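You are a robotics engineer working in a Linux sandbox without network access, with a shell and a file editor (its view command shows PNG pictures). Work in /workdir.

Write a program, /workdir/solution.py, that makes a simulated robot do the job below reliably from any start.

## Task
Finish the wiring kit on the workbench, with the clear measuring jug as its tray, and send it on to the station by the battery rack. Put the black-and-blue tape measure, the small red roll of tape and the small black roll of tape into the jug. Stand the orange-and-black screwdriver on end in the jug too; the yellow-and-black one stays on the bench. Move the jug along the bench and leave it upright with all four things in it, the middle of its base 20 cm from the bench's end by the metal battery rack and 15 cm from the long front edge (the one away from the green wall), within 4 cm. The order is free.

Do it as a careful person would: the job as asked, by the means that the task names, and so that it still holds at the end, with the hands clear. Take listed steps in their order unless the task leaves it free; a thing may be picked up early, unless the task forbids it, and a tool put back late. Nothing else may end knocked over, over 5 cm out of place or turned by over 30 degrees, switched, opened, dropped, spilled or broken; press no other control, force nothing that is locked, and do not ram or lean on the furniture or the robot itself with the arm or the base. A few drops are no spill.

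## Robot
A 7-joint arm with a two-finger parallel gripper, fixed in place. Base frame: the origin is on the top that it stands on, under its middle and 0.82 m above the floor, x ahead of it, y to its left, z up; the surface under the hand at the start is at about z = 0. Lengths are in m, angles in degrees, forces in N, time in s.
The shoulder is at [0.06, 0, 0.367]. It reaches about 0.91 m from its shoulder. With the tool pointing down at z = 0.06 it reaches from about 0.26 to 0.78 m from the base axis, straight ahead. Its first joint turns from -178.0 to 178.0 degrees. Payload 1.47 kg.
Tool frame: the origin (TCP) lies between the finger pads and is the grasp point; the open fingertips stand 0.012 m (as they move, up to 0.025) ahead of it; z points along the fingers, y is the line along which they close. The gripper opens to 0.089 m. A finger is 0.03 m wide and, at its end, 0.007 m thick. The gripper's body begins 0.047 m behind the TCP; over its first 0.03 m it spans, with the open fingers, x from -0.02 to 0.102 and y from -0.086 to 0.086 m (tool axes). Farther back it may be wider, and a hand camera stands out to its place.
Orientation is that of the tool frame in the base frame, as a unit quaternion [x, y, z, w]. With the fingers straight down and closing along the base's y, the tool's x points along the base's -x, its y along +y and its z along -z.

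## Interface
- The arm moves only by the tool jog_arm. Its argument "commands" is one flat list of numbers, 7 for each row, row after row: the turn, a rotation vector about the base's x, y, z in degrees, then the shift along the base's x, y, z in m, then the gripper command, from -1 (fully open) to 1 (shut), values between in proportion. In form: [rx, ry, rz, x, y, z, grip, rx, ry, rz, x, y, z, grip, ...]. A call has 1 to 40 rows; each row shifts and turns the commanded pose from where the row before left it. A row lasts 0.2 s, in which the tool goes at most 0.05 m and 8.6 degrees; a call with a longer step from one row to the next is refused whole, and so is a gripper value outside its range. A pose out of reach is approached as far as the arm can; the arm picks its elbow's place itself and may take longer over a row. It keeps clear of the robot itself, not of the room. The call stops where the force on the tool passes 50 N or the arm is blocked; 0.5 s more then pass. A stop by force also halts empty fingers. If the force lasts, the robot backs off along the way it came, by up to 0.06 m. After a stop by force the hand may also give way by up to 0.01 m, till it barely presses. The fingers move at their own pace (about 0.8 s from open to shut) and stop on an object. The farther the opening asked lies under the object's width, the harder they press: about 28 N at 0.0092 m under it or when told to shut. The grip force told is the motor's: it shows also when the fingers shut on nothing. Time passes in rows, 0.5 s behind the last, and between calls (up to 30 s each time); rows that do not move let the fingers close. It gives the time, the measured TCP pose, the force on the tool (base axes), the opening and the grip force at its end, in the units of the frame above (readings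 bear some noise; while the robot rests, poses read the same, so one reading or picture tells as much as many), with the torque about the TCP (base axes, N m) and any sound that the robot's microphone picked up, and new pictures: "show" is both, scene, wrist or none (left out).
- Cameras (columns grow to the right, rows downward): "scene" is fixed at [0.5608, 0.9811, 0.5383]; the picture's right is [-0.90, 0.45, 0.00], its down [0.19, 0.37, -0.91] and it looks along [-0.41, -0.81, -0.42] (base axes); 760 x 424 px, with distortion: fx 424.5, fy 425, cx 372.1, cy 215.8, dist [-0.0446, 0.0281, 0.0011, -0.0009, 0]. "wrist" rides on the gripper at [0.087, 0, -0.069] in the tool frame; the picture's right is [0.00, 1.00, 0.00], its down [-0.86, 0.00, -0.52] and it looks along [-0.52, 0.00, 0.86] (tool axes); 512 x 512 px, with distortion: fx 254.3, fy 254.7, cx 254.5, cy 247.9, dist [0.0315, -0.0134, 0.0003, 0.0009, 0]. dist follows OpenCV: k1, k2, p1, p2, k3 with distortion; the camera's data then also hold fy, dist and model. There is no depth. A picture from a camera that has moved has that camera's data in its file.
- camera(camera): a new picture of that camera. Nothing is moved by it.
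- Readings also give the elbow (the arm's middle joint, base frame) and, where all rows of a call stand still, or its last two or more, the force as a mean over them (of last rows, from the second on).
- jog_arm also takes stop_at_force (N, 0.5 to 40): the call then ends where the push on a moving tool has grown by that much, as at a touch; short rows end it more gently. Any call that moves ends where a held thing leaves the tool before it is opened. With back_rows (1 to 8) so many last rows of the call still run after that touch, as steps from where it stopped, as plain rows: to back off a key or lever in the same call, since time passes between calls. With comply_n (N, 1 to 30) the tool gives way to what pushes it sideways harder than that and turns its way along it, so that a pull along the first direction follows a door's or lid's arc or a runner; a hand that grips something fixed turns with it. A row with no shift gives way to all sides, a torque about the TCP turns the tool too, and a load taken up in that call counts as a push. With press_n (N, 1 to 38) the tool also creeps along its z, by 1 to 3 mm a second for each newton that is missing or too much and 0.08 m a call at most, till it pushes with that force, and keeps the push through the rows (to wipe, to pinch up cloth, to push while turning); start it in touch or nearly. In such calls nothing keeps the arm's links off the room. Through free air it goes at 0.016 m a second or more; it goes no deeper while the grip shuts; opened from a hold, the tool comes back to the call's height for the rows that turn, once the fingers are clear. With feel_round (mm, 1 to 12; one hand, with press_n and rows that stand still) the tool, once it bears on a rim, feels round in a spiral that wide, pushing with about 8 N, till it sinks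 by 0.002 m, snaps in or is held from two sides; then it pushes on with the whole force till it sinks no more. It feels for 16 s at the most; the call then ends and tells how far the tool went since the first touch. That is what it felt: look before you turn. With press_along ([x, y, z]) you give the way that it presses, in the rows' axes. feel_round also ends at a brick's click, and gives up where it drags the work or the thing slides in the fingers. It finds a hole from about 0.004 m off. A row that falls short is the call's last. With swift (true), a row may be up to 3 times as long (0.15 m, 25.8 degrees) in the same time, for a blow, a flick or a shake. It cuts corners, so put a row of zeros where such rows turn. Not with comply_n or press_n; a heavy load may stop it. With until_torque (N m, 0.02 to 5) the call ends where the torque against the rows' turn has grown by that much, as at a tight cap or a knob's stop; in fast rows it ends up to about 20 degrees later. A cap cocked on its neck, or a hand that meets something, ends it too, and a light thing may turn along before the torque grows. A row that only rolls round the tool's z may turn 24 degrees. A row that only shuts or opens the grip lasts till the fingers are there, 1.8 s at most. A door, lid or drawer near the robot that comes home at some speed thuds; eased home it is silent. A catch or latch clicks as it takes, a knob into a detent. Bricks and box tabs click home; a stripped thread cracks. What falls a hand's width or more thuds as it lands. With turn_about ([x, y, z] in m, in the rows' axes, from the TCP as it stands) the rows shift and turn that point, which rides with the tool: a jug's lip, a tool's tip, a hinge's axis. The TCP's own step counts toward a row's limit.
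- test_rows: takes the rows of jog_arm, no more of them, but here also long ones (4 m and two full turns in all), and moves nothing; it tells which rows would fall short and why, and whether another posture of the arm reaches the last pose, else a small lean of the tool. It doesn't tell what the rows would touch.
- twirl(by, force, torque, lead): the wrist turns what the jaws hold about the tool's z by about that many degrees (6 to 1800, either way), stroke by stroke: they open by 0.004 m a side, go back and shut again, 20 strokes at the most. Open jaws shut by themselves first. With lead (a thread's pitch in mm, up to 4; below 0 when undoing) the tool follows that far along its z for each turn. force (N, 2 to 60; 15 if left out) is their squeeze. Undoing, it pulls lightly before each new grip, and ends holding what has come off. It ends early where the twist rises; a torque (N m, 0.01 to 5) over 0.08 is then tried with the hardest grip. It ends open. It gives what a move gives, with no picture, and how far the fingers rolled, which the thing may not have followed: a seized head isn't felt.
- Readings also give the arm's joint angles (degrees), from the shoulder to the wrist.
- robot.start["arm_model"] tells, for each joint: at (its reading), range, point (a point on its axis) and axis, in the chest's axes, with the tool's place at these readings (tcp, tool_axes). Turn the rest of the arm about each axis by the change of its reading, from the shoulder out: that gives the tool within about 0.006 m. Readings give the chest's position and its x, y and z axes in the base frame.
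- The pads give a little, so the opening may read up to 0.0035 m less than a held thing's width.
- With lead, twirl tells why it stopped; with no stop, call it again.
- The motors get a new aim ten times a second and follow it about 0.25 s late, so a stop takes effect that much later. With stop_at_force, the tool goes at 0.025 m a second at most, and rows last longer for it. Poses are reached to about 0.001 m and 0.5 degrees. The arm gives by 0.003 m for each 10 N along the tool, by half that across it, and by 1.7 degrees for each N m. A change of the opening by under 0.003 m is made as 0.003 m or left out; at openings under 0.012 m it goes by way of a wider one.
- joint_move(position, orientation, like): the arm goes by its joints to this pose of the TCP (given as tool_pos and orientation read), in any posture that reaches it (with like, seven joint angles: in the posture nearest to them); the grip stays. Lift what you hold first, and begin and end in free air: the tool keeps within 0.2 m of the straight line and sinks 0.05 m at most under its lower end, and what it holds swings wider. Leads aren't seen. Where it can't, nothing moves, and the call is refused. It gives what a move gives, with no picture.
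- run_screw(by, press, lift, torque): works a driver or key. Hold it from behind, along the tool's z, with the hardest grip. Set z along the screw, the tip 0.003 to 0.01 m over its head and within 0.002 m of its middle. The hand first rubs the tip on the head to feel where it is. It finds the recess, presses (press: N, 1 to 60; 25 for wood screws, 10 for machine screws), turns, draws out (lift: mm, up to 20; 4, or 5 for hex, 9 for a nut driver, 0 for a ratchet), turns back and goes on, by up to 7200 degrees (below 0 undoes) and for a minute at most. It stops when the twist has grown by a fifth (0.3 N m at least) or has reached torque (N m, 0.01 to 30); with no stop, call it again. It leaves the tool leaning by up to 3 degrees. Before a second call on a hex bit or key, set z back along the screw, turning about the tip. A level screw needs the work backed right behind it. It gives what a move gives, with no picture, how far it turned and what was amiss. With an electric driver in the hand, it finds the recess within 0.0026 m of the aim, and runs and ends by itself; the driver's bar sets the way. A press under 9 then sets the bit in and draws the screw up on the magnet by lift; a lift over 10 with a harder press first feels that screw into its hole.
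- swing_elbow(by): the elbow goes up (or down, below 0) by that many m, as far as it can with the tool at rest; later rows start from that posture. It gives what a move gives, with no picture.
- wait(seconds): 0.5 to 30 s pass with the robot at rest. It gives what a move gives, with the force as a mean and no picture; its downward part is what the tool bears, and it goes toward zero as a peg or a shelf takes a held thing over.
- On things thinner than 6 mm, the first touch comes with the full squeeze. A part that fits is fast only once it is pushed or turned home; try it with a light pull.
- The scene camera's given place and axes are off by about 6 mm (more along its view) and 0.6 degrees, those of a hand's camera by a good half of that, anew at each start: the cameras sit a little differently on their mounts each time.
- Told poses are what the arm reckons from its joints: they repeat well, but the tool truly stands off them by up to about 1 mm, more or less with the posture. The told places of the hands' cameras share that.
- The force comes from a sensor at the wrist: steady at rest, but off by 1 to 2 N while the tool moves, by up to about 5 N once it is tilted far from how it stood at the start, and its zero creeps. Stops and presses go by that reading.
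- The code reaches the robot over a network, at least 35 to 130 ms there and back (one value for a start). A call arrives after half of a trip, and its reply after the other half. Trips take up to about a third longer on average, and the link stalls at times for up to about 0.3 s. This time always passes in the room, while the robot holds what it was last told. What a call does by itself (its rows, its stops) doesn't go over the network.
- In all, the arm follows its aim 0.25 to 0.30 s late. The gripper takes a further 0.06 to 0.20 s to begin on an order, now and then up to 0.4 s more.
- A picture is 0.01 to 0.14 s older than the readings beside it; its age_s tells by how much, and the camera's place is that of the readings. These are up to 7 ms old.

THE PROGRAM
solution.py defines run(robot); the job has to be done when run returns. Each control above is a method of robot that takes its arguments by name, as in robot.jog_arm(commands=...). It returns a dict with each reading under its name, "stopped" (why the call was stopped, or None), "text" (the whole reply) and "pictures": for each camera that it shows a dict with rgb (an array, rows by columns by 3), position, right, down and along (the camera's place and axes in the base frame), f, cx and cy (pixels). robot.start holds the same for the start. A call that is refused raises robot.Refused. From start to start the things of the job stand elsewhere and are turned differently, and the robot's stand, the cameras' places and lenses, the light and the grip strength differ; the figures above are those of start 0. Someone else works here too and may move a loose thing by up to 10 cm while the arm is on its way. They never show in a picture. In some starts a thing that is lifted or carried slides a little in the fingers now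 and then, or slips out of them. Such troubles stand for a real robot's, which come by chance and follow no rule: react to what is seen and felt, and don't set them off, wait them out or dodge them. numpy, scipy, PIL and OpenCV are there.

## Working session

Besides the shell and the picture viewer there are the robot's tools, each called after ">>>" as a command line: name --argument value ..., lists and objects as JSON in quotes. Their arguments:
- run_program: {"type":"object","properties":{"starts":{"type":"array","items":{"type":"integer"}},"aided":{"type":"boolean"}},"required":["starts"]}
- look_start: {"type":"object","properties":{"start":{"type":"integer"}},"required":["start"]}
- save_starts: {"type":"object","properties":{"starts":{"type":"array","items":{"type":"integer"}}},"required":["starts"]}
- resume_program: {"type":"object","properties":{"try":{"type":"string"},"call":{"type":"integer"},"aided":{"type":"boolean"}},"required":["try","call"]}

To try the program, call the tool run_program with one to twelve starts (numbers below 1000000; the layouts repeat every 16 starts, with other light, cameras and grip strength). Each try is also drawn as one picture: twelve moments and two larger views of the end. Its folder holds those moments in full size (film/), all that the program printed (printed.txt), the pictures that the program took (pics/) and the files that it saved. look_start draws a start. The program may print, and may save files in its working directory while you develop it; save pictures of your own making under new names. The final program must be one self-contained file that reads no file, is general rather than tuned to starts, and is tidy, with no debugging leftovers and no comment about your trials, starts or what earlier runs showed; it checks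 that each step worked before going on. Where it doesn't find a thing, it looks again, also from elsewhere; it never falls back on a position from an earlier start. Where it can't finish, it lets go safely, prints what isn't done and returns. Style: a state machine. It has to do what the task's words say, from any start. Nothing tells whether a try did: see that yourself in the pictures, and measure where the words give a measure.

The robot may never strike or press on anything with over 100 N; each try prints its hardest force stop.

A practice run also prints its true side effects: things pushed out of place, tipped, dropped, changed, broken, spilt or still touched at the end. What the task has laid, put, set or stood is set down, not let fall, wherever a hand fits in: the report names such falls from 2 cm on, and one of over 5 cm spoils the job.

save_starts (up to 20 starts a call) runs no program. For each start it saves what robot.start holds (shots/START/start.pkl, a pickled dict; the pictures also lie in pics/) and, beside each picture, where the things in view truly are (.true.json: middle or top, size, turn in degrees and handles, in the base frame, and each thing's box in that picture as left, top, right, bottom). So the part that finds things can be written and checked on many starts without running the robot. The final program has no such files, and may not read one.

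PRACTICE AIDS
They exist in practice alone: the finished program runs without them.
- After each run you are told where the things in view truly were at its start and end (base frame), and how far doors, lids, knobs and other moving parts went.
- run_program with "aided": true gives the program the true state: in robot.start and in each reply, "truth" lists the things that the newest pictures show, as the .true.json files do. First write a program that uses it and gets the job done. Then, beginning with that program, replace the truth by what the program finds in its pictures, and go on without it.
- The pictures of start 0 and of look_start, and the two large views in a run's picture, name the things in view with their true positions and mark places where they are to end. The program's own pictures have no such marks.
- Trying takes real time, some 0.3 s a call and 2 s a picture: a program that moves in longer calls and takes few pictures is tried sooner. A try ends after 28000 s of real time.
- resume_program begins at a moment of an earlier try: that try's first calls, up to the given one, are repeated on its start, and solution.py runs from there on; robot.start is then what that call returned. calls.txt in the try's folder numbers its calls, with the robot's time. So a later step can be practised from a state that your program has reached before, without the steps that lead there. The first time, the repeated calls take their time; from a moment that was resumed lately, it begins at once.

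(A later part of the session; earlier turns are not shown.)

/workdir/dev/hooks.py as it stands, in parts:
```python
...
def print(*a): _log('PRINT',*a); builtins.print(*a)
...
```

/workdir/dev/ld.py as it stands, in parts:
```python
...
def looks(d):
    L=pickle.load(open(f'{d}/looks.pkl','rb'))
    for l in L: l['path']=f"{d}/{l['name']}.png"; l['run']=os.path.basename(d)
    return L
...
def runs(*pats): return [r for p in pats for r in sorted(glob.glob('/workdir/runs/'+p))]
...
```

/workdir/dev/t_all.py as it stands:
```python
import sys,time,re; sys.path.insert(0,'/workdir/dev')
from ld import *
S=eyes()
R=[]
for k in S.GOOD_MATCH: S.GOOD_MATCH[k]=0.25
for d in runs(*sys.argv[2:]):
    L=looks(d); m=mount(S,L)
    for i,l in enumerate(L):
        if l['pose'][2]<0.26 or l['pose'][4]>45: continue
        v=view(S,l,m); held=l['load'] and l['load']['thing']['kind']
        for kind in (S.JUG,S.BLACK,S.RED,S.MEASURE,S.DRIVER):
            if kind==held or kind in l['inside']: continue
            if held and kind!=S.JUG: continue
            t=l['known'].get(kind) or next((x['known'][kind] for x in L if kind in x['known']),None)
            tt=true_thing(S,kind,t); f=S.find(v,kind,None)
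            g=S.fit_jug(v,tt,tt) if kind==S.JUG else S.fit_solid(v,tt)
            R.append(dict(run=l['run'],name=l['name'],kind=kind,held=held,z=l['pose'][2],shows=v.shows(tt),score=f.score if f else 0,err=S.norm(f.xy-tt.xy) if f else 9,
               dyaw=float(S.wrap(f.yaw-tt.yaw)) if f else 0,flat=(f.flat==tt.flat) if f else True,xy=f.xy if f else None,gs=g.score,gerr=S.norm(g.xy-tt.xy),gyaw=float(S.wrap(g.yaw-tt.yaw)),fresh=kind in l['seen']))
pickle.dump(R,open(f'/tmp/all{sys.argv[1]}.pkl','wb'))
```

View /workdir/v/seat.png

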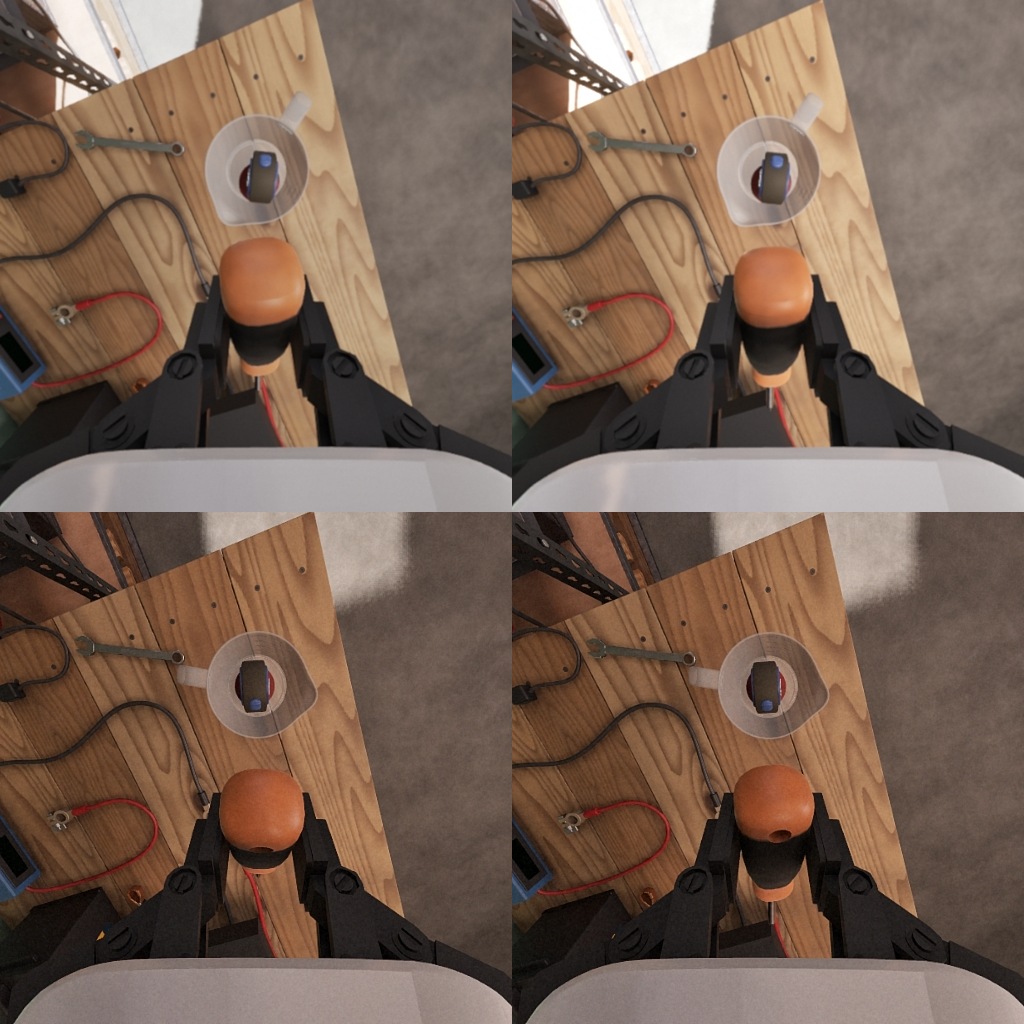

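>>> run_program --starts '[32,33,34,35,36,37,38,39,40]' --aided true

```text
start 32: the program ran to its end; ended at 221 s after 140 calls; force stops 0; side effects: none; picture: runs/013_start32/film.png
truly, at the start (base frame, m): tape measure middle [0.232, 0.523, 0.033], turned 99.0 degrees; measuring jug middle [0.28, 0.095, 0.073], turned 67.0 degrees; insulating tape middle [0.383, 0.363, 0.01], turned -119.0 degrees; insulating tape middle [0.371, 0.484, 0.01], turned 168.0 degrees; cross screwdriver middle [0.3, -0.299, 0.015], turned -89.0 degrees; workbench top [0.0, -0.13, 0.0], turned 90.0 degrees; flat screwdriver middle [0.35, -0.139, 0.015], turned 90.0 degrees
truly, at the end (base frame, m): tape measure middle [0.276, 0.611, 0.075], turned 69.0 degrees; measuring jug middle [0.288, 0.624, 0.073], turned 37.0 degrees; insulating tape middle [0.279, 0.619, 0.032], turned -153.0 degrees; insulating tape middle [0.278, 0.615, 0.013], turned 134.0 degrees; cross screwdriver middle [0.299, 0.587, 0.1], turned 47.0 degrees; workbench top [0.0, -0.13, 0.0], turned 90.0 degrees; black inverter clamp middle [0.11, 0.429, 0.007], turned 90.0 degrees; wing nut of the black inverter clamp middle [0.127, 0.4, 0.008], turned to 0.0 degrees (shut 0.0, open 180.0); wing nut of the right red link clamp middle [0.118, 0.341, 0.008], turned to -0.0 degrees (shut 0.0, open 180.0); spanner middle [0.094, 0.735, 0.004], turned 155.0 degrees; right red link clamp middle [0.135, 0.311, 0.007], turned -90.0 degrees
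truly, parts that move: wing nut of the black inverter clamp turns from 0 (shut) to 180 (open) degrees: 0 at the start, 0 to 0 on the way, 0 at the end; wing nut of the right red link clamp turns from 0 (shut) to 180 (open) degrees: -0 at the start, -0 to -0 on the way, -0 at the end; wing nut of the right black link clamp turns from 0 (shut) to 180 (open) degrees: -0 at the start, -0 to -0 on the way, -0 at the end; multimeter dial turns from -50 (shut) to 50 (open) degrees: 0 at the start, 0 to 0 on the way, 0 at the end; wing nut of the left red link clamp turns from 0 (shut) to 180 (open) degrees: 0 at the start, 0 to 0 on the way, 0 at the end; wing nut of the left black link clamp turns from 0 (shut) to 180 (open) degrees: 0 at the start, 0 to 0 on the way, 0 at the end; right bench drawer slides from 0 (shut) to 360 (open) mm: 0 at the start, 0 to 0 on the way, 0 at the end; middle bench drawer slides from 0 (shut) to 360 (open) mm: 0 at the start, 0 to 0 on the way, 0 at the end
Done: the jug stands at its place with all four things in it.

start 33: the program ran to its end; ended at 205 s after 124 calls; force stops 0; side effects: none; picture: runs/013_start33/film.png
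truly, at the start (base frame, m): tape measure middle [0.183, 0.501, 0.033], turned -169.0 degrees; measuring jug middle [0.269, 0.07, 0.073], turned -16.0 degrees; insulating tape middle [0.263, 0.321, 0.01], turned 4.0 degrees; insulating tape middle [0.27, 0.591, 0.01], turned -146.0 degrees; cross screwdriver middle [0.245, -0.314, 0.015], turned 1.0 degrees; workbench top [0.0, -0.13, 0.0], turned 90.0 degrees
truly, at the end (base frame, m): tape measure middle [0.275, 0.616, 0.075], turned -80.0 degrees; measuring jug middle [0.28, 0.634, 0.073], turned 61.0 degrees; insulating tape middle [0.271, 0.624, 0.032], turned 83.0 degrees; insulating tape middle [0.271, 0.624, 0.013], turned -63.0 degrees; cross screwdriver middle [0.241, 0.61, 0.097], turned 92.0 degrees; workbench top [0.0, -0.13, 0.0], turned 90.0 degrees; black inverter clamp middle [0.11, 0.429, 0.007], turned 90.0 degrees; wing nut of the black inverter clamp middle [0.127, 0.4, 0.008], turned to 0.0 degrees (shut 0.0, open 180.0); spanner middle [0.094, 0.735, 0.004], turned 155.0 degrees; wing nut of the right red link clamp middle [0.118, 0.341, 0.008], turned to -0.0 degrees (shut 0.0, open 180.0); right red link clamp middle [0.135, 0.311, 0.007], turned -90.0 degrees
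truly, parts that move: wing nut of the black inverter clamp turns from 0 (shut) to 180 (open) degrees: 0 at the start, 0 to 0 on the way, 0 at the end; wing nut of the right red link clamp turns from 0 (shut) to 180 (open) degrees: -0 at the start, -0 to -0 on the way, -0 at the end; wing nut of the right black link clamp turns from 0 (shut) to 180 (open) degrees: -0 at the start, -0 to -0 on the way, -0 at the end; multimeter dial turns from -50 (shut) to 50 (open) degrees: 0 at the start, 0 to 0 on the way, 0 at the end; wing nut of the left red link clamp turns from 0 (shut) to 180 (open) degrees: 0 at the start, 0 to 0 on the way, 0 at the end; wing nut of the left black link clamp turns from 0 (shut) to 180 (open) degrees: 0 at the start, 0 to 0 on the way, 0 at the end; right bench drawer slides from 0 (shut) to 360 (open) mm: 0 at the start, 0 to 0 on the way, 0 at the end; middle bench drawer slides from 0 (shut) to 360 (open) mm: 0 at the start, 0 to 0 on the way, 0 at the end
Done: the jug stands at its place with all four things in it.

start 34: the program ran to its end; ended at 201 s after 128 calls; force stops 0; side effects: none; picture: runs/013_start34/film.png
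truly, at the start (base frame, m): tape measure middle [0.275, 0.245, 0.033], turned -76.0 degrees; measuring jug middle [0.317, 0.074, 0.073], turned 92.0 degrees; insulating tape middle [0.37, 0.399, 0.01], turned 139.0 degrees; insulating tape middle [0.277, 0.511, 0.01], turned 91.0 degrees; cross screwdriver middle [0.206, -0.2, 0.015], turned 90.0 degrees; workbench top [0.0, -0.13, 0.0], turned 90.0 degrees; wing nut of the black inverter clamp middle [0.127, 0.399, 0.008], turned to 0.0 degrees (shut 0.0, open 180.0); black inverter clamp middle [0.11, 0.429, 0.007], turned 90.0 degrees; wing nut of the right red link clamp middle [0.118, 0.341, 0.008], turned to -0.0 degrees (shut 0.0, open 180.0); right red link clamp middle [0.135, 0.311, 0.007], turned -90.0 degrees; wing nut of the right black link clamp middle [0.048, 0.341, 0.008], turned to -0.0 degrees (shut 0.0, open 180.0); right black link clamp middle [0.065, 0.311, 0.007], turned -90.0 degrees; red post cover middle [-0.204, 0.299, 0.188], turned 0.0 degrees
truly, at the end (base frame, m): tape measure middle [0.272, 0.614, 0.075], turned -113.0 degrees; measuring jug middle [0.281, 0.628, 0.073], turned 63.0 degrees; insulating tape middle [0.275, 0.615, 0.032], turned 104.0 degrees; insulating tape middle [0.278, 0.615, 0.013], turned 65.0 degrees; cross screwdriver middle [0.297, 0.59, 0.096], turned 53.0 degrees; workbench top [0.0, -0.13, 0.0], turned 90.0 degrees; black inverter clamp middle [0.11, 0.429, 0.007], turned 90.0 degrees; wing nut of the black inverter clamp middle [0.127, 0.399, 0.008], turned to 0.0 degrees (shut 0.0, open 180.0); wing nut of the right red link clamp middle [0.118, 0.341, 0.008], turned to -0.0 degrees (shut 0.0, open 180.0); spanner middle [0.094, 0.735, 0.004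], turned 155.0 degrees; right red link clamp middle [0.135, 0.311, 0.007], turned -90.0 degrees
truly, parts that move: wing nut of the black inverter clamp turns from 0 (shut) to 180 (open) degrees: 0 at the start, 0 to 0 on the way, 0 at the end; wing nut of the right red link clamp turns from 0 (shut) to 180 (open) degrees: -0 at the start, -0 to -0 on the way, -0 at the end; wing nut of the right black link clamp turns from 0 (shut) to 180 (open) degrees: -0 at the start, -0 to -0 on the way, -0 at the end; multimeter dial turns from -50 (shut) to 50 (open) degrees: 0 at the start, 0 to 0 on the way, 0 at the end; wing nut of the left red link clamp turns from 0 (shut) to 180 (open) degrees: 0 at the start, 0 to 0 on the way, 0 at the end; wing nut of the left black link clamp turns from 0 (shut) to 180 (open) degrees: 0 at the start, 0 to 0 on the way, 0 at the end; right bench drawer slides from 0 (shut) to 360 (open) mm: 0 at the start, 0 to 0 on the way, 0 at the end; middle bench drawer slides from 0 (shut) to 360 (open) mm: 0 at the start, 0 to 0 on the way, 0 at the end
Setback: the black roll isn't between the fingers
Done: the jug stands at its place with all four things in it.

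start 35: the program ran to its end; ended at 185 s after 119 calls; force stops 0; side effects: none; picture: runs/013_start35/film.png
truly, at the start (base frame, m): tape measure middle [0.337, 0.754, 0.033], turned -84.0 degrees; measuring jug middle [0.352, 0.059, 0.073], turned -179.0 degrees; insulating tape middle [0.356, 0.248, 0.01], turned -10.0 degrees; insulating tape middle [0.377, 0.59, 0.01], turned 143.0 degrees; cross screwdriver middle [0.224, -0.309, 0.015], turned 94.0 degrees; workbench top [0.0, -0.13, 0.0], turned 90.0 degrees; wing nut of the black inverter clamp middle [0.127, 0.4, 0.008], turned to 0.0 degrees (shut 0.0, open 180.0)
truly, at the end (base frame, m): tape measure middle [0.269, 0.615, 0.075], turned -114.0 degrees; measuring jug middle [0.258, 0.625, 0.073], turned 151.0 degrees; insulating tape middle [0.272, 0.618, 0.032], turned -36.0 degrees; insulating tape middle [0.273, 0.618, 0.013], turned 110.0 degrees; cross screwdriver middle [0.285, 0.581, 0.102], turned 35.0 degrees; workbench top [0.0, -0.13, 0.0], turned 90.0 degrees; black inverter clamp middle [0.11, 0.429, 0.007], turned 90.0 degrees; wing nut of the black inverter clamp middle [0.127, 0.4, 0.008], turned to 0.0 degrees (shut 0.0, open 180.0); spanner middle [0.094, 0.735, 0.004], turned 155.0 degrees; wing nut of the right red link clamp middle [0.118, 0.341, 0.008], turned to -0.0 degrees (shut 0.0, open 180.0); right red link clamp middle [0.135, 0.311, 0.007], turned -90.0 degrees
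truly, parts that move: wing nut of the black inverter clamp turns from 0 (shut) to 180 (open) degrees: 0 at the start, 0 to 0 on the way, 0 at the end; wing nut of the right red link clamp turns from 0 (shut) to 180 (open) degrees: -0 at the start, -0 to -0 on the way, -0 at the end; wing nut of the right black link clamp turns from 0 (shut) to 180 (open) degrees: -0 at the start, -0 to -0 on the way, -0 at the end; multimeter dial turns from -50 (shut) to 50 (open) degrees: 0 at the start, 0 to 0 on the way, 0 at the end; wing nut of the left red link clamp turns from 0 (shut) to 180 (open) degrees: 0 at the start, 0 to 0 on the way, 0 at the end; wing nut of the left black link clamp turns from 0 (shut) to 180 (open) degrees: 0 at the start, 0 to 0 on the way, 0 at the end; right bench drawer slides from 0 (shut) to 360 (open) mm: 0 at the start, 0 to 0 on the way, 0 at the end; middle bench drawer slides from 0 (shut) to 360 (open) mm: 0 at the start, 0 to 0 on the way, 0 at the end
Done: the jug stands at its place with all four things in it.

start 36: the program ran to its end; ended at 191 s after 122 calls; force stops 0; side effects: none; picture: runs/013_start36/film.png
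truly, at the start (base frame, m): tape measure middle [0.244, 0.36, 0.033], turned 23.0 degrees; measuring jug middle [0.255, 0.108, 0.073], turned 85.0 degrees; insulating tape middle [0.388, 0.143, 0.01], turned 43.0 degrees; insulating tape middle [0.295, 0.483, 0.01], turned 107.0 degrees; cross screwdriver middle [0.267, -0.396, 0.015], turned -10.0 degrees; workbench top [0.0, -0.13, 0.0], turned 90.0 degrees; black inverter clamp middle [0.11, 0.429, 0.007], turned 90.0 degrees; wing nut of the black inverter clamp middle [0.127, 0.4, 0.008], turned to 0.0 degrees (shut 0.0, open 180.0); red post cover middle [-0.204, 0.299, 0.188], turned 0.0 degrees; wing nut of the right red link clamp middle [0.118, 0.341, 0.008], turned to -0.0 degrees (shut 0.0, open 180.0); wing nut of the right black link clamp middle [0.048, 0.341, 0.008], turned to -0.0 degrees (shut 0.0, open 180.0); right black link clamp middle [0.065, 0.311, 0.007], turned -90.0 degrees; right red link clamp middle [0.135, 0.311, 0.007], turned -90.0 degrees; black inverter lead middle [-0.042, 0.611, 0.006]
truly, at the end (base frame, m): tape measure middle [0.274, 0.616, 0.075], turned -100.0 degrees; measuring jug middle [0.285, 0.608, 0.073], turned -37.0 degrees; insulating tape middle [0.273, 0.615, 0.032], turned -82.0 degrees; insulating tape middle [0.273, 0.618, 0.013], turned -19.0 degrees; cross screwdriver middle [0.242, 0.605, 0.099], turned 90.0 degrees; workbench top [0.0, -0.13, 0.0], turned 90.0 degrees; black inverter clamp middle [0.11, 0.429, 0.007], turned 90.0 degrees; wing nut of the black inverter clamp middle [0.127, 0.4, 0.008], turned to 0.0 degrees (shut 0.0, open 180.0); wing nut of the right red link clamp middle [0.118, 0.341, 0.008], turned to -0.0 degrees (shut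 0.0, open 180.0); spanner middle [0.094, 0.735, 0.004], turned 155.0 degrees; right red link clamp middle [0.135, 0.311, 0.007], turned -90.0 degrees
truly, parts that move: wing nut of the black inverter clamp turns from 0 (shut) to 180 (open) degrees: 0 at the start, 0 to 0 on the way, 0 at the end; wing nut of the right red link clamp turns from 0 (shut) to 180 (open) degrees: -0 at the start, -0 to -0 on the way, -0 at the end; wing nut of the right black link clamp turns from 0 (shut) to 180 (open) degrees: -0 at the start, -0 to -0 on the way, -0 at the end; multimeter dial turns from -50 (shut) to 50 (open) degrees: 0 at the start, 0 to 0 on the way, 0 at the end; wing nut of the left red link clamp turns from 0 (shut) to 180 (open) degrees: 0 at the start, 0 to 0 on the way, 0 at the end; wing nut of the left black link clamp turns from 0 (shut) to 180 (open) degrees: 0 at the start, 0 to 0 on the way, 0 at the end; right bench drawer slides from 0 (shut) to 360 (open) mm: 0 at the start, 0 to 0 on the way, 0 at the end; middle bench drawer slides from 0 (shut) to 360 (open) mm: 0 at the start, 0 to 0 on the way, 0 at the end
Done: the jug stands at its place with all four things in it.

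start 37: the program ran to its end; ended at 191 s after 115 calls; force stops 0; side effects: none; picture: runs/013_start37/film.png
truly, at the start (base frame, m): tape measure middle [0.327, 0.336, 0.033], turned 139.0 degrees; measuring jug middle [0.354, 0.036, 0.073], turned -90.0 degrees; insulating tape middle [0.401, 0.216, 0.01], turned -87.0 degrees; insulating tape middle [0.255, 0.542, 0.01], turned -14.0 degrees; cross screwdriver middle [0.325, -0.377, 0.015], turned 178.0 degrees; workbench top [0.0, -0.13, 0.0], turned 90.0 degrees
truly, at the end (base frame, m): tape measure middle [0.275, 0.618, 0.075], turned 76.0 degrees; measuring jug middle [0.26, 0.61, 0.073], turned -154.0 degrees; insulating tape middle [0.275, 0.609, 0.032], turned -148.0 degrees; insulating tape middle [0.276, 0.62, 0.013], turned -79.0 degrees; cross screwdriver middle [0.241, 0.599, 0.1], turned 101.0 degrees; workbench top [0.0, -0.13, 0.0], turned 90.0 degrees; black inverter clamp middle [0.11, 0.429, 0.007], turned 90.0 degrees; wing nut of the black inverter clamp middle [0.127, 0.4, 0.008], turned to 0.0 degrees (shut 0.0, open 180.0); wing nut of the right red link clamp middle [0.118, 0.341, 0.008], turned to -0.0 degrees (shut 0.0, open 180.0); spanner middle [0.094, 0.735, 0.004], turned 155.0 degrees; right red link clamp middle [0.135, 0.311, 0.007], turned -90.0 degrees
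truly, parts that move: wing nut of the black inverter clamp turns from 0 (shut) to 180 (open) degrees: 0 at the start, 0 to 0 on the way, 0 at the end; wing nut of the right red link clamp turns from 0 (shut) to 180 (open) degrees: -0 at the start, -0 to -0 on the way, -0 at the end; wing nut of the right black link clamp turns from 0 (shut) to 180 (open) degrees: -0 at the start, -0 to -0 on the way, -0 at the end; multimeter dial turns from -50 (shut) to 50 (open) degrees: 0 at the start, 0 to 0 on the way, 0 at the end; wing nut of the left red link clamp turns from 0 (shut) to 180 (open) degrees: 0 at the start, 0 to 0 on the way, 0 at the end; wing nut of the left black link clamp turns from 0 (shut) to 180 (open) degrees: 0 at the start, 0 to 0 on the way, 0 at the end; right bench drawer slides from 0 (shut) to 360 (open) mm: 0 at the start, 0 to 0 on the way, 0 at the end; middle bench drawer slides from 0 (shut) to 360 (open) mm: 0 at the start, 0 to 0 on the way, 0 at the end
Done: the jug stands at its place with all four things in it.

start 38: the program ran to its end; ended at 208 s after 139 calls; force stops 0; side effects: none; picture: runs/013_start38/film.png
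truly, at the start (base frame, m): tape measure middle [0.309, 0.399, 0.033], turned -65.0 degrees; measuring jug middle [0.24, 0.102, 0.073], turned 18.0 degrees; insulating tape middle [0.286, 0.259, 0.01], turned 165.0 degrees; insulating tape middle [0.176, 0.619, 0.01], turned 78.0 degrees; cross screwdriver middle [0.201, -0.136, 0.015], turned -98.0 degrees; red post cover middle [-0.254, 0.299, 0.188], turned 0.0 degrees; wing nut of the black inverter clamp middle [0.077, 0.399, 0.008], turned to 0.0 degrees (shut 0.0, open 180.0); wing nut of the right red link clamp middle [0.068, 0.341, 0.008], turned to -0.0 degrees (shut 0.0, open 180.0); black inverter clamp middle [0.06, 0.429, 0.007], turned 90.0 degrees; wing nut of the right black link clamp middle [-0.002, 0.341, 0.008], turned to -0.0 degrees (shut 0.0, open 180.0); right red link clamp middle [0.085, 0.311, 0.007], turned -90.0 degrees; right black link clamp middle [0.015, 0.311, 0.007], turned -90.0 degrees
truly, at the end (base frame, m): tape measure middle [0.227, 0.606, 0.075], turned -102.0 degrees; measuring jug middle [0.231, 0.629, 0.073], turned 57.0 degrees; insulating tape middle [0.229, 0.603, 0.032], turned -147.0 degrees; insulating tape middle [0.229, 0.605, 0.013], turned 113.0 degrees; cross screwdriver middle [0.197, 0.603, 0.093], turned 85.0 degrees; black inverter clamp middle [0.06, 0.429, 0.007], turned 90.0 degrees; wing nut of the black inverter clamp middle [0.077, 0.399, 0.008], turned to 0.0 degrees (shut 0.0, open 180.0); wing nut of the right red link clamp middle [0.068, 0.341, 0.008], turned to -0.0 degrees (shut 0.0, open 180.0); spanner middle [0.044, 0.735, 0.004], turned 155.0 degrees; right red link clamp middle [0.085, 0.311, 0.007], turned -90.0 degrees
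truly, parts that move: wing nut of the black inverter clamp turns from 0 (shut) to 180 (open) degrees: 0 at the start, 0 to 0 on the way, 0 at the end; wing nut of the right red link clamp turns from 0 (shut) to 180 (open) degrees: -0 at the start, -0 to -0 on the way, -0 at the end; wing nut of the right black link clamp turns from 0 (shut) to 180 (open) degrees: -0 at the start, -0 to -0 on the way, -0 at the end; wing nut of the left red link clamp turns from 0 (shut) to 180 (open) degrees: 0 at the start, 0 to 0 on the way, 0 at the end; multimeter dial turns from -50 (shut) to 50 (open) degrees: 0 at the start, 0 to 0 on the way, 0 at the end; wing nut of the left black link clamp turns from 0 (shut) to 180 (open) degrees: 0 at the start, 0 to 0 on the way, 0 at the end; right bench drawer slides from 0 (shut) to 360 (open) mm: 0 at the start, 0 to 0 on the way, 0 at the end; middle bench drawer slides from 0 (shut) to 360 (open) mm: 0 at the start, 0 to 0 on the way, 0 at the end
Done: the jug stands at its place with all four things in it.

start 39: the program ran to its end; ended at 246 s after 171 calls; force stops 0; side effects: none; picture: runs/013_start39/film.png
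truly, at the start (base frame, m): tape measure middle [0.23, 0.382, 0.033], turned -97.0 degrees; measuring jug middle [0.35, 0.058, 0.073], turned -170.0 degrees; insulating tape middle [0.307, 0.293, 0.01], turned 173.0 degrees; insulating tape middle [0.392, 0.542, 0.01], turned -23.0 degrees; cross screwdriver middle [0.249, -0.196, 0.015], turned 133.0 degrees; right red link clamp middle [0.135, 0.261, 0.007], turned -90.0 degrees; wing nut of the right red link clamp middle [0.118, 0.291, 0.008], turned to -0.0 degrees (shut 0.0, open 180.0); wing nut of the black inverter clamp middle [0.127, 0.35, 0.008], turned to 0.0 degrees (shut 0.0, open 180.0); black inverter clamp middle [0.11, 0.379, 0.007], turned 90.0 degrees; right black link clamp middle [0.065, 0.261, 0.007], turned -90.0 degrees; wing nut of the right black link clamp middle [0.048, 0.291, 0.008], turned to -0.0 degrees (shut 0.0, open 180.0); red meter probe middle [-0.029, 0.189, 0.008], turned 144.0 degrees
truly, at the end (base frame, m): tape measure middle [0.276, 0.566, 0.075], turned -117.0 degrees; measuring jug middle [0.261, 0.574, 0.073], turned 173.0 degrees; insulating tape middle [0.275, 0.564, 0.032], turned 147.0 degrees; insulating tape middle [0.275, 0.568, 0.013], turned -46.0 degrees; cross screwdriver middle [0.239, 0.561, 0.1], turned 103.0 degrees; black inverter clamp middle [0.11, 0.379, 0.007], turned 90.0 degrees; wing nut of the black inverter clamp middle [0.127, 0.35, 0.008], turned to 0.0 degrees (shut 0.0, open 180.0); spanner middle [0.094, 0.685, 0.004], turned 155.0 degrees; wing nut of the right red link clamp middle [0.118, 0.291, 0.008], turned to -0.0 degrees (shut 0.0, open 180.0); right red link clamp middle [0.135, 0.261, 0.007], turned -90.0 degrees
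truly, parts that move: wing nut of the right red link clamp turns from 0 (shut) to 180 (open) degrees: -0 at the start, -0 to -0 on the way, -0 at the end; wing nut of the black inverter clamp turns from 0 (shut) to 180 (open) degrees: 0 at the start, 0 to 0 on the way, 0 at the end; wing nut of the right black link clamp turns from 0 (shut) to 180 (open) degrees: -0 at the start, -0 to -0 on the way, -0 at the end; wing nut of the left red link clamp turns from 0 (shut) to 180 (open) degrees: 0 at the start, 0 to 0 on the way, 0 at the end; multimeter dial turns from -50 (shut) to 50 (open) degrees: 0 at the start, 0 to 0 on the way, 0 at the end; wing nut of the left black link clamp turns from 0 (shut) to 180 (open) degrees: 0 at the start, 0 to 0 on the way, 0 at the end; right bench drawer slides from 0 (shut) to 360 (open) mm: 0 at the start, 0 to 0 on the way, 0 at the end; middle bench drawer slides from 0 (shut) to 360 (open) mm: 0 at the start, 0 to 0 on the way, 0 at the end
Setback: the arm was stopped: stopped in row 13: the held thing left the tool; the commanded pose is now the measured one
Setback: the screwdriver has shifted in the fingers
Done: the jug stands at its place with all four things in it.

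start 40: the program ran to its end; ended at 189 s after 115 calls; force stops 0; side effects: none; picture: runs/013_start40/film.png
truly, at the start (base frame, m): tape measure middle [0.226, 0.552, 0.033], turned 0.0 degrees; measuring jug middle [0.35, 0.068, 0.073], turned 91.0 degrees; insulating tape middle [0.202, 0.387, 0.01], turned -125.0 degrees; insulating tape middle [0.294, 0.237, 0.01], turned 114.0 degrees; cross screwdriver middle [0.292, -0.299, 0.015], turned -177.0 degrees; workbench top [0.0, -0.18, 0.0], turned 90.0 degrees; wing nut of the black inverter clamp middle [0.127, 0.349, 0.008], turned to 0.0 degrees (shut 0.0, open 180.0); right red link clamp middle [0.135, 0.261, 0.007], turned -90.0 degrees; wing nut of the right red link clamp middle [0.118, 0.291, 0.008], turned to -0.0 degrees (shut 0.0, open 180.0); black inverter clamp middle [0.11, 0.379, 0.007], turned 90.0 degrees; right black link clamp middle [0.065, 0.261, 0.007], turned -90.0 degrees; wing nut of the right black link clamp middle [0.048, 0.291, 0.008], turned to -0.0 degrees (shut 0.0, open 180.0)
truly, at the end (base frame, m): tape measure middle [0.276, 0.571, 0.075], turned 75.0 degrees; measuring jug middle [0.261, 0.573, 0.073], turned 165.0 degrees; insulating tape middle [0.271, 0.57, 0.032], turned -48.0 degrees; insulating tape middle [0.274, 0.572, 0.013], turned -170.0 degrees; cross screwdriver middle [0.295, 0.539, 0.1], turned 42.0 degrees; workbench top [0.0, -0.18, 0.0], turned 90.0 degrees; black inverter clamp middle [0.11, 0.379, 0.007], turned 90.0 degrees; wing nut of the black inverter clamp middle [0.127, 0.349, 0.008], turned to 0.0 degrees (shut 0.0, open 180.0); spanner middle [0.094, 0.685, 0.004], turned 155.0 degrees; wing nut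 of the right red link clamp middle [0.118, 0.291, 0.008], turned to -0.0 degrees (shut 0.0, open 180.0); right red link clamp middle [0.135, 0.261, 0.007], turned -90.0 degrees
truly, parts that move: wing nut of the black inverter clamp turns from 0 (shut) to 180 (open) degrees: 0 at the start, 0 to 0 on the way, 0 at the end; wing nut of the right red link clamp turns from 0 (shut) to 180 (open) degrees: -0 at the start, -0 to -0 on the way, -0 at the end; wing nut of the right black link clamp turns from 0 (shut) to 180 (open) degrees: -0 at the start, -0 to -0 on the way, -0 at the end; wing nut of the left red link clamp turns from 0 (shut) to 180 (open) degrees: 0 at the start, 0 to 0 on the way, 0 at the end; multimeter dial turns from -50 (shut) to 50 (open) degrees: 0 at the start, 0 to 0 on the way, 0 at the end; wing nut of the left black link clamp turns from 0 (shut) to 180 (open) degrees: 0 at the start, 0 to 0 on the way, 0 at the end; right bench drawer slides from 0 (shut) to 360 (open) mm: 0 at the start, 0 to 0 on the way, 0 at the end; middle bench drawer slides from 0 (shut) to 360 (open) mm: 0 at the start, 0 to 0 on the way, 0 at the end
Done: the jug stands at its place with all four things in it.
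```

View /workdir/runs/013_start38/film.png

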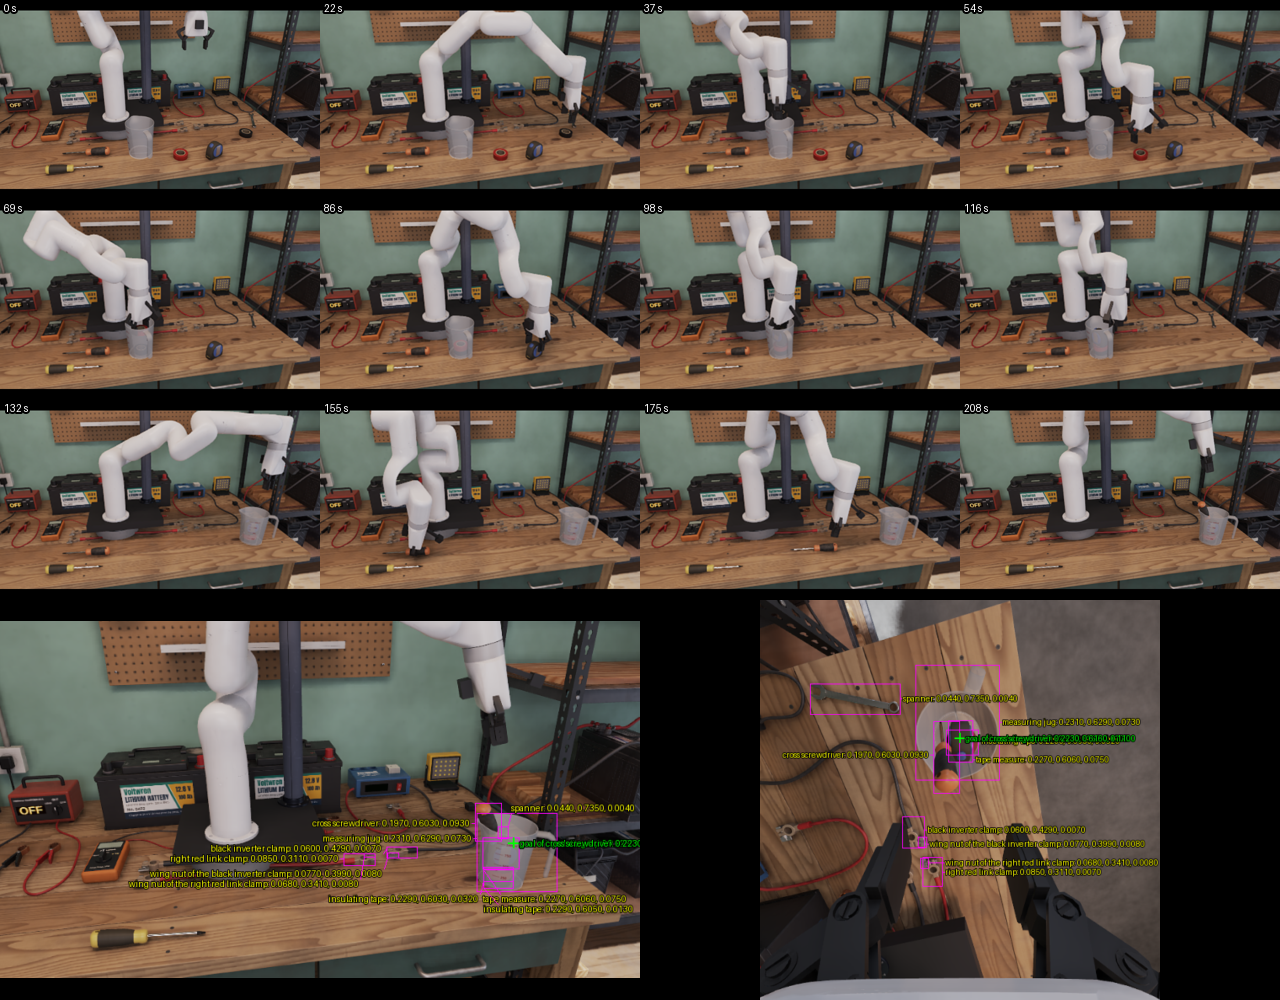

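```bash
cd /workdir; python - <<'E'
import sys; sys.path.insert(0,'dev')
from ld import *
for r in runs('008*','011*','012*','013*'):
    L=looks(r); l=L[-1]; d=l['known']['screwdriver']; j=l['known']['jug']
    ax=np.array(j['centre'][:2])-0.0145*np.array([np.cos(np.radians(j['yaw'])),np.sin(np.radians(j['yaw']))])
    print(r[-11:],d['centre'],d['foot_top_z'],d['tilt'],'lean %.0f'%np.degrees(np.arccos(min(1,(d['centre'][2]-0.0035)/0.102))),np.round(d['centre'][:2]-ax,3), np.round(d['handles'][0][:2]-ax,3), 'goal err', None if l['goal'] is None else np.round(ax-l['goal'],3))
E
```

```text
008_start16 [0.287, 0.595, 0.095] [-0.005, 0.196] 97 lean 26 [ 0.015 -0.022] [-0.002 -0.039] goal err [ 0.002 -0.003]
008_start18 [0.239, 0.605, 0.098] [-0.006, 0.201] 106 lean 22 [-0.033 -0.013] [-0.03  -0.031] goal err [ 0.002 -0.002]
008_start19 [0.287, 0.586, 0.102] [-0.003, 0.206] 102 lean 15 [ 0.021 -0.033] [ 0.01  -0.041] goal err [-0.004 -0.001]
008_start20 [0.238, 0.621, 0.099] [-0.004, 0.203] 105 lean 21 [-0.037  0.001] [-0.04  -0.014] goal err [ 0.005 -0.   ]
008_start21 [0.236, 0.609, 0.102] [-0.001, 0.205] 106 lean 15 [-0.032 -0.009] [-0.033 -0.029] goal err [-0.002 -0.002]
008_start22 [0.097, 0.555, 0.008] [-0.02, 0.035] 173 lean 87 [-0.122 -0.066] [-0.12  -0.122] goal err [-0.001  0.001]
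008_start23 [0.283, 0.544, 0.096] [-0.007, 0.199] 107 lean 25 [ 0.015 -0.028] [-0.002 -0.042] goal err [-0.002  0.002]
008_start24 [0.293, 0.542, 0.1] [-0.003, 0.203] 105 lean 19 [ 0.021 -0.029] [ 0.011 -0.039] goal err [0.002 0.001]
011_start25 [0.283, 0.587, 0.101] [-0.003, 0.205] 103 lean 17 [ 0.012 -0.031] [ 0.007 -0.043] goal err [ 0.001 -0.002]
011_start26 [0.311, 0.607, 0.102] [-0.001, 0.204] 70 lean 15 [ 0.03  -0.018] [ 0.017 -0.037] goal err [0.011 0.005]
011_start27 [0.241, 0.602, 0.098] [-0.006, 0.202] 104 lean 22 [-0.03  -0.013] [-0.03  -0.031] goal err [ 0.001 -0.005]
012_start28 [0.289, 0.593, 0.1] [-0.002, 0.203] 75 lean 19 [ 0.02  -0.021] [ 0.009 -0.041] goal err [-0.001 -0.006]
012_start29 [0.24, 0.61, 0.099] [-0.005, 0.203] 100 lean 21 [-0.035 -0.013] [-0.031 -0.03 ] goal err [0.005 0.003]
012_start30 [0.243, 0.567, 0.096] [-0.005, 0.198] 98 lean 25 [-0.027 -0.008] [-0.033 -0.031] goal err [0.    0.005]
012_start31 [0.235, 0.599, 0.102] [-0.002, 0.206] 95 lean 15 [-0.035 -0.017] [-0.031 -0.031] goal err [ 0.    -0.004]
013_start32 [0.299, 0.587, 0.1] [-0.003, 0.204] 104 lean 19 [ 0.023 -0.028] [ 0.013 -0.038] goal err [ 0.006 -0.005]
013_start33 [0.241, 0.61, 0.097] [-0.005, 0.2] 109 lean 24 [-0.032 -0.011] [-0.031 -0.03 ] goal err [0.003 0.001]
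013_start34 [0.297, 0.59, 0.096] [-0.007, 0.199] 106 lean 25 [ 0.023 -0.025] [ 0.009 -0.042] goal err [ 0.004 -0.005]
013_start35 [0.285, 0.581, 0.102] [-0.002, 0.207] 100 lean 15 [ 0.014 -0.037] [ 0.004 -0.043] goal err [ 0.001 -0.002]
013_start36 [0.242, 0.605, 0.099] [-0.003, 0.202] 107 lean 21 [-0.031 -0.012] [-0.031 -0.028] goal err [ 0.003 -0.003]
013_start37 [0.241, 0.599, 0.1] [-0.004, 0.204] 99 lean 19 [-0.032 -0.017] [-0.028 -0.033] goal err [ 0.003 -0.004]
013_start38 [0.197, 0.603, 0.093] [-0.008, 0.194] 113 lean 29 [-0.026 -0.014] [-0.029 -0.038] goal err [ 0.003 -0.003]
013_start39 [0.239, 0.561, 0.1] [-0.004, 0.205] 100 lean 19 [-0.036 -0.011] [-0.032 -0.025] goal err [0.005 0.002]
013_start40 [0.295, 0.539, 0.1] [-0.004, 0.204] 105 lean 19 [ 0.02 -0.03] [ 0.009 -0.04 ] goal err [ 0.005 -0.001]
```

```bash
cd /workdir; wc -l dev/kin.py dev/t1.py dev/t2.py dev/t_all.py; cat dev/kin.py; head -30 dev/t1.py; awk 'length>100{print FILENAME": "FNR": "length}' dev/p[1-4]*.py; python -m pyflakes --version; python -m flake8 --version; python -m pycodestyle --version
```

```text
  57 dev/kin.py
  13 dev/t1.py
  23 dev/t2.py
  19 dev/t_all.py
 112 total
import numpy as np, pickle, cv2
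from scipy.spatial.transform import Rotation

def wrap(a): return (np.asarray(a) + 180.0) % 360.0 - 180.0
def heading(a):
    a = np.radians(a); return np.stack([np.cos(a), np.sin(a)], -1)
def bearing(v):
    v = np.asarray(v); return np.degrees(np.arctan2(v[..., 1], v[..., 0]))

def frames(poses):
    poses = np.asarray(poses, float)
    angles = poses[..., 3:].reshape(-1, 3) * [1, -1, 1] + [0, 0, 180]
    return Rotation.from_euler("ZYX", angles, degrees=True).as_matrix().reshape(poses.shape[:-1] + (3, 3))

class Kinematics:
    def __init__(self, start):
        model, chest = start["arm_model"], np.array(start["chest position"])
        self.zero = np.radians(model["at"])
        self.low, self.high = np.radians(model["range"]).T
        self.axes = np.array(model["axis"]); self.axes /= np.linalg.norm(self.axes, axis=1)[:, None]
        self.points = np.array(model["point"]) + chest
        self.tcp = np.array(model["tcp"]) + chest
        self.tool = Rotation.from_matrix(np.array(model["tool_axes"]).T).as_matrix()
        self.shoulder = self.points[0]
        self.skew = np.array([np.cross(np.eye(3), a) for a in self.axes])

    def forward(self, q):
        turn, shift = np.tile(np.eye(3), (len(q), 1, 1)), np.zeros((len(q), 3))
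        points, axes = [], []
        for j, k in enumerate(self.skew):
            points.append(turn @ self.points[j] + shift); axes.append(turn @ self.axes[j])
            a = (q[:, j] - self.zero[j])[:, None, None]
            turn = turn @ (np.eye(3) + np.sin(a) * k + (1 - np.cos(a)) * (k @ k))
            shift = points[-1] - turn @ self.points[j]
        return turn @ self.tcp + shift, turn @ self.tool, np.stack(points, 1), np.stack(axes, 1)

    def solve(self, poses, q, steps, pull):
        want = frames(poses); q = q.copy()
        for step in range(steps + 1):
            tcp, tool, points, axes = self.forward(q)
            spin = Rotation.from_matrix(want @ tool.transpose(0, 2, 1)).as_rotvec()
            error = np.hstack([poses[:, :3] - tcp, 0.25 * spin])
            if step == steps: break
            jac = np.concatenate([np.cross(axes, tcp[:, None] - points), 0.25 * axes], 2)
            inverse = jac @ np.linalg.inv(jac.transpose(0, 2, 1) @ jac + 1e-4 * np.eye(6))
            rest = -pull * q * [0, 0, 1, 0, 0.15, 0, 0] * (step < steps - 6)
            move = rest + (inverse @ (error - (rest[:, None] @ jac)[:, 0])[..., None])[..., 0]
            move /= np.maximum(1, np.abs(move).max(1, keepdims=True) / 0.35)
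            q = np.clip(q + move, self.low + 0.03, self.high - 0.03)
        return q, np.linalg.norm(error, axis=1), points

    def posture(self, poses):
        wrist = poses[:, :3] - 0.247 * frames(poses)[:, :, 2]
        azimuth = bearing(wrist - self.shoulder)
        q = np.tile([0.0, 0, 0, 120, 0, 60, 0], (len(poses), 1))
        q[:, 0], q[:, 6] = azimuth, wrap(azimuth - poses[:, 3])
        return self.solve(poses, np.radians(q), 40, 0.4)
import sys,time; sys.path.insert(0,'/workdir/dev')
from kin import *
np.set_printoptions(precision=3,suppress=True,linewidth=200)
k=Kinematics(pickle.load(open('shots/8/start.pkl','rb')))
print(k.forward(np.radians([[33.8,-3.5,-21.5,163.8,-3.3,19.6,15.1]]))[0])
for z in (0.025,0.11,0.25,0.4):
  for pitch,yaw in ((0,0),(0,90),(10,170),(-10,0),(45,90),(45,60),(45,150)):
    r=np.arange(0.14,0.8,0.01)
    P=np.array([[0.06+x,0,z,yaw,pitch,0] for x in r])
    t=time.time(); q,e,pts=k.posture(P)
    ok=e<0.002
    i=np.argmax(ok)
    print(z,pitch,yaw,'r from %.2f to %.2f'%(r[ok].min(),r[ok].max()), ok.sum(), np.degrees(q[i]).round(), pts[i,4], round(time.time()-t,3))
dev/p3_eyes.py: 86: 101
dev/p3_eyes.py: 219: 101
dev/p3_eyes.py: 220: 102
dev/p3_eyes.py: 225: 103
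dev/p3_eyes.py: 235: 102
dev/p3_eyes.py: 243: 101
dev/p3_eyes.py: 300: 106
dev/p4_job.py: 168: 101
dev/p4_job.py: 198: 103
dev/p4_job.py: 320: 102
python3.13: No module named pyflakes
python3.13: No module named flake8
python3.13: No module named pycodestyle
```

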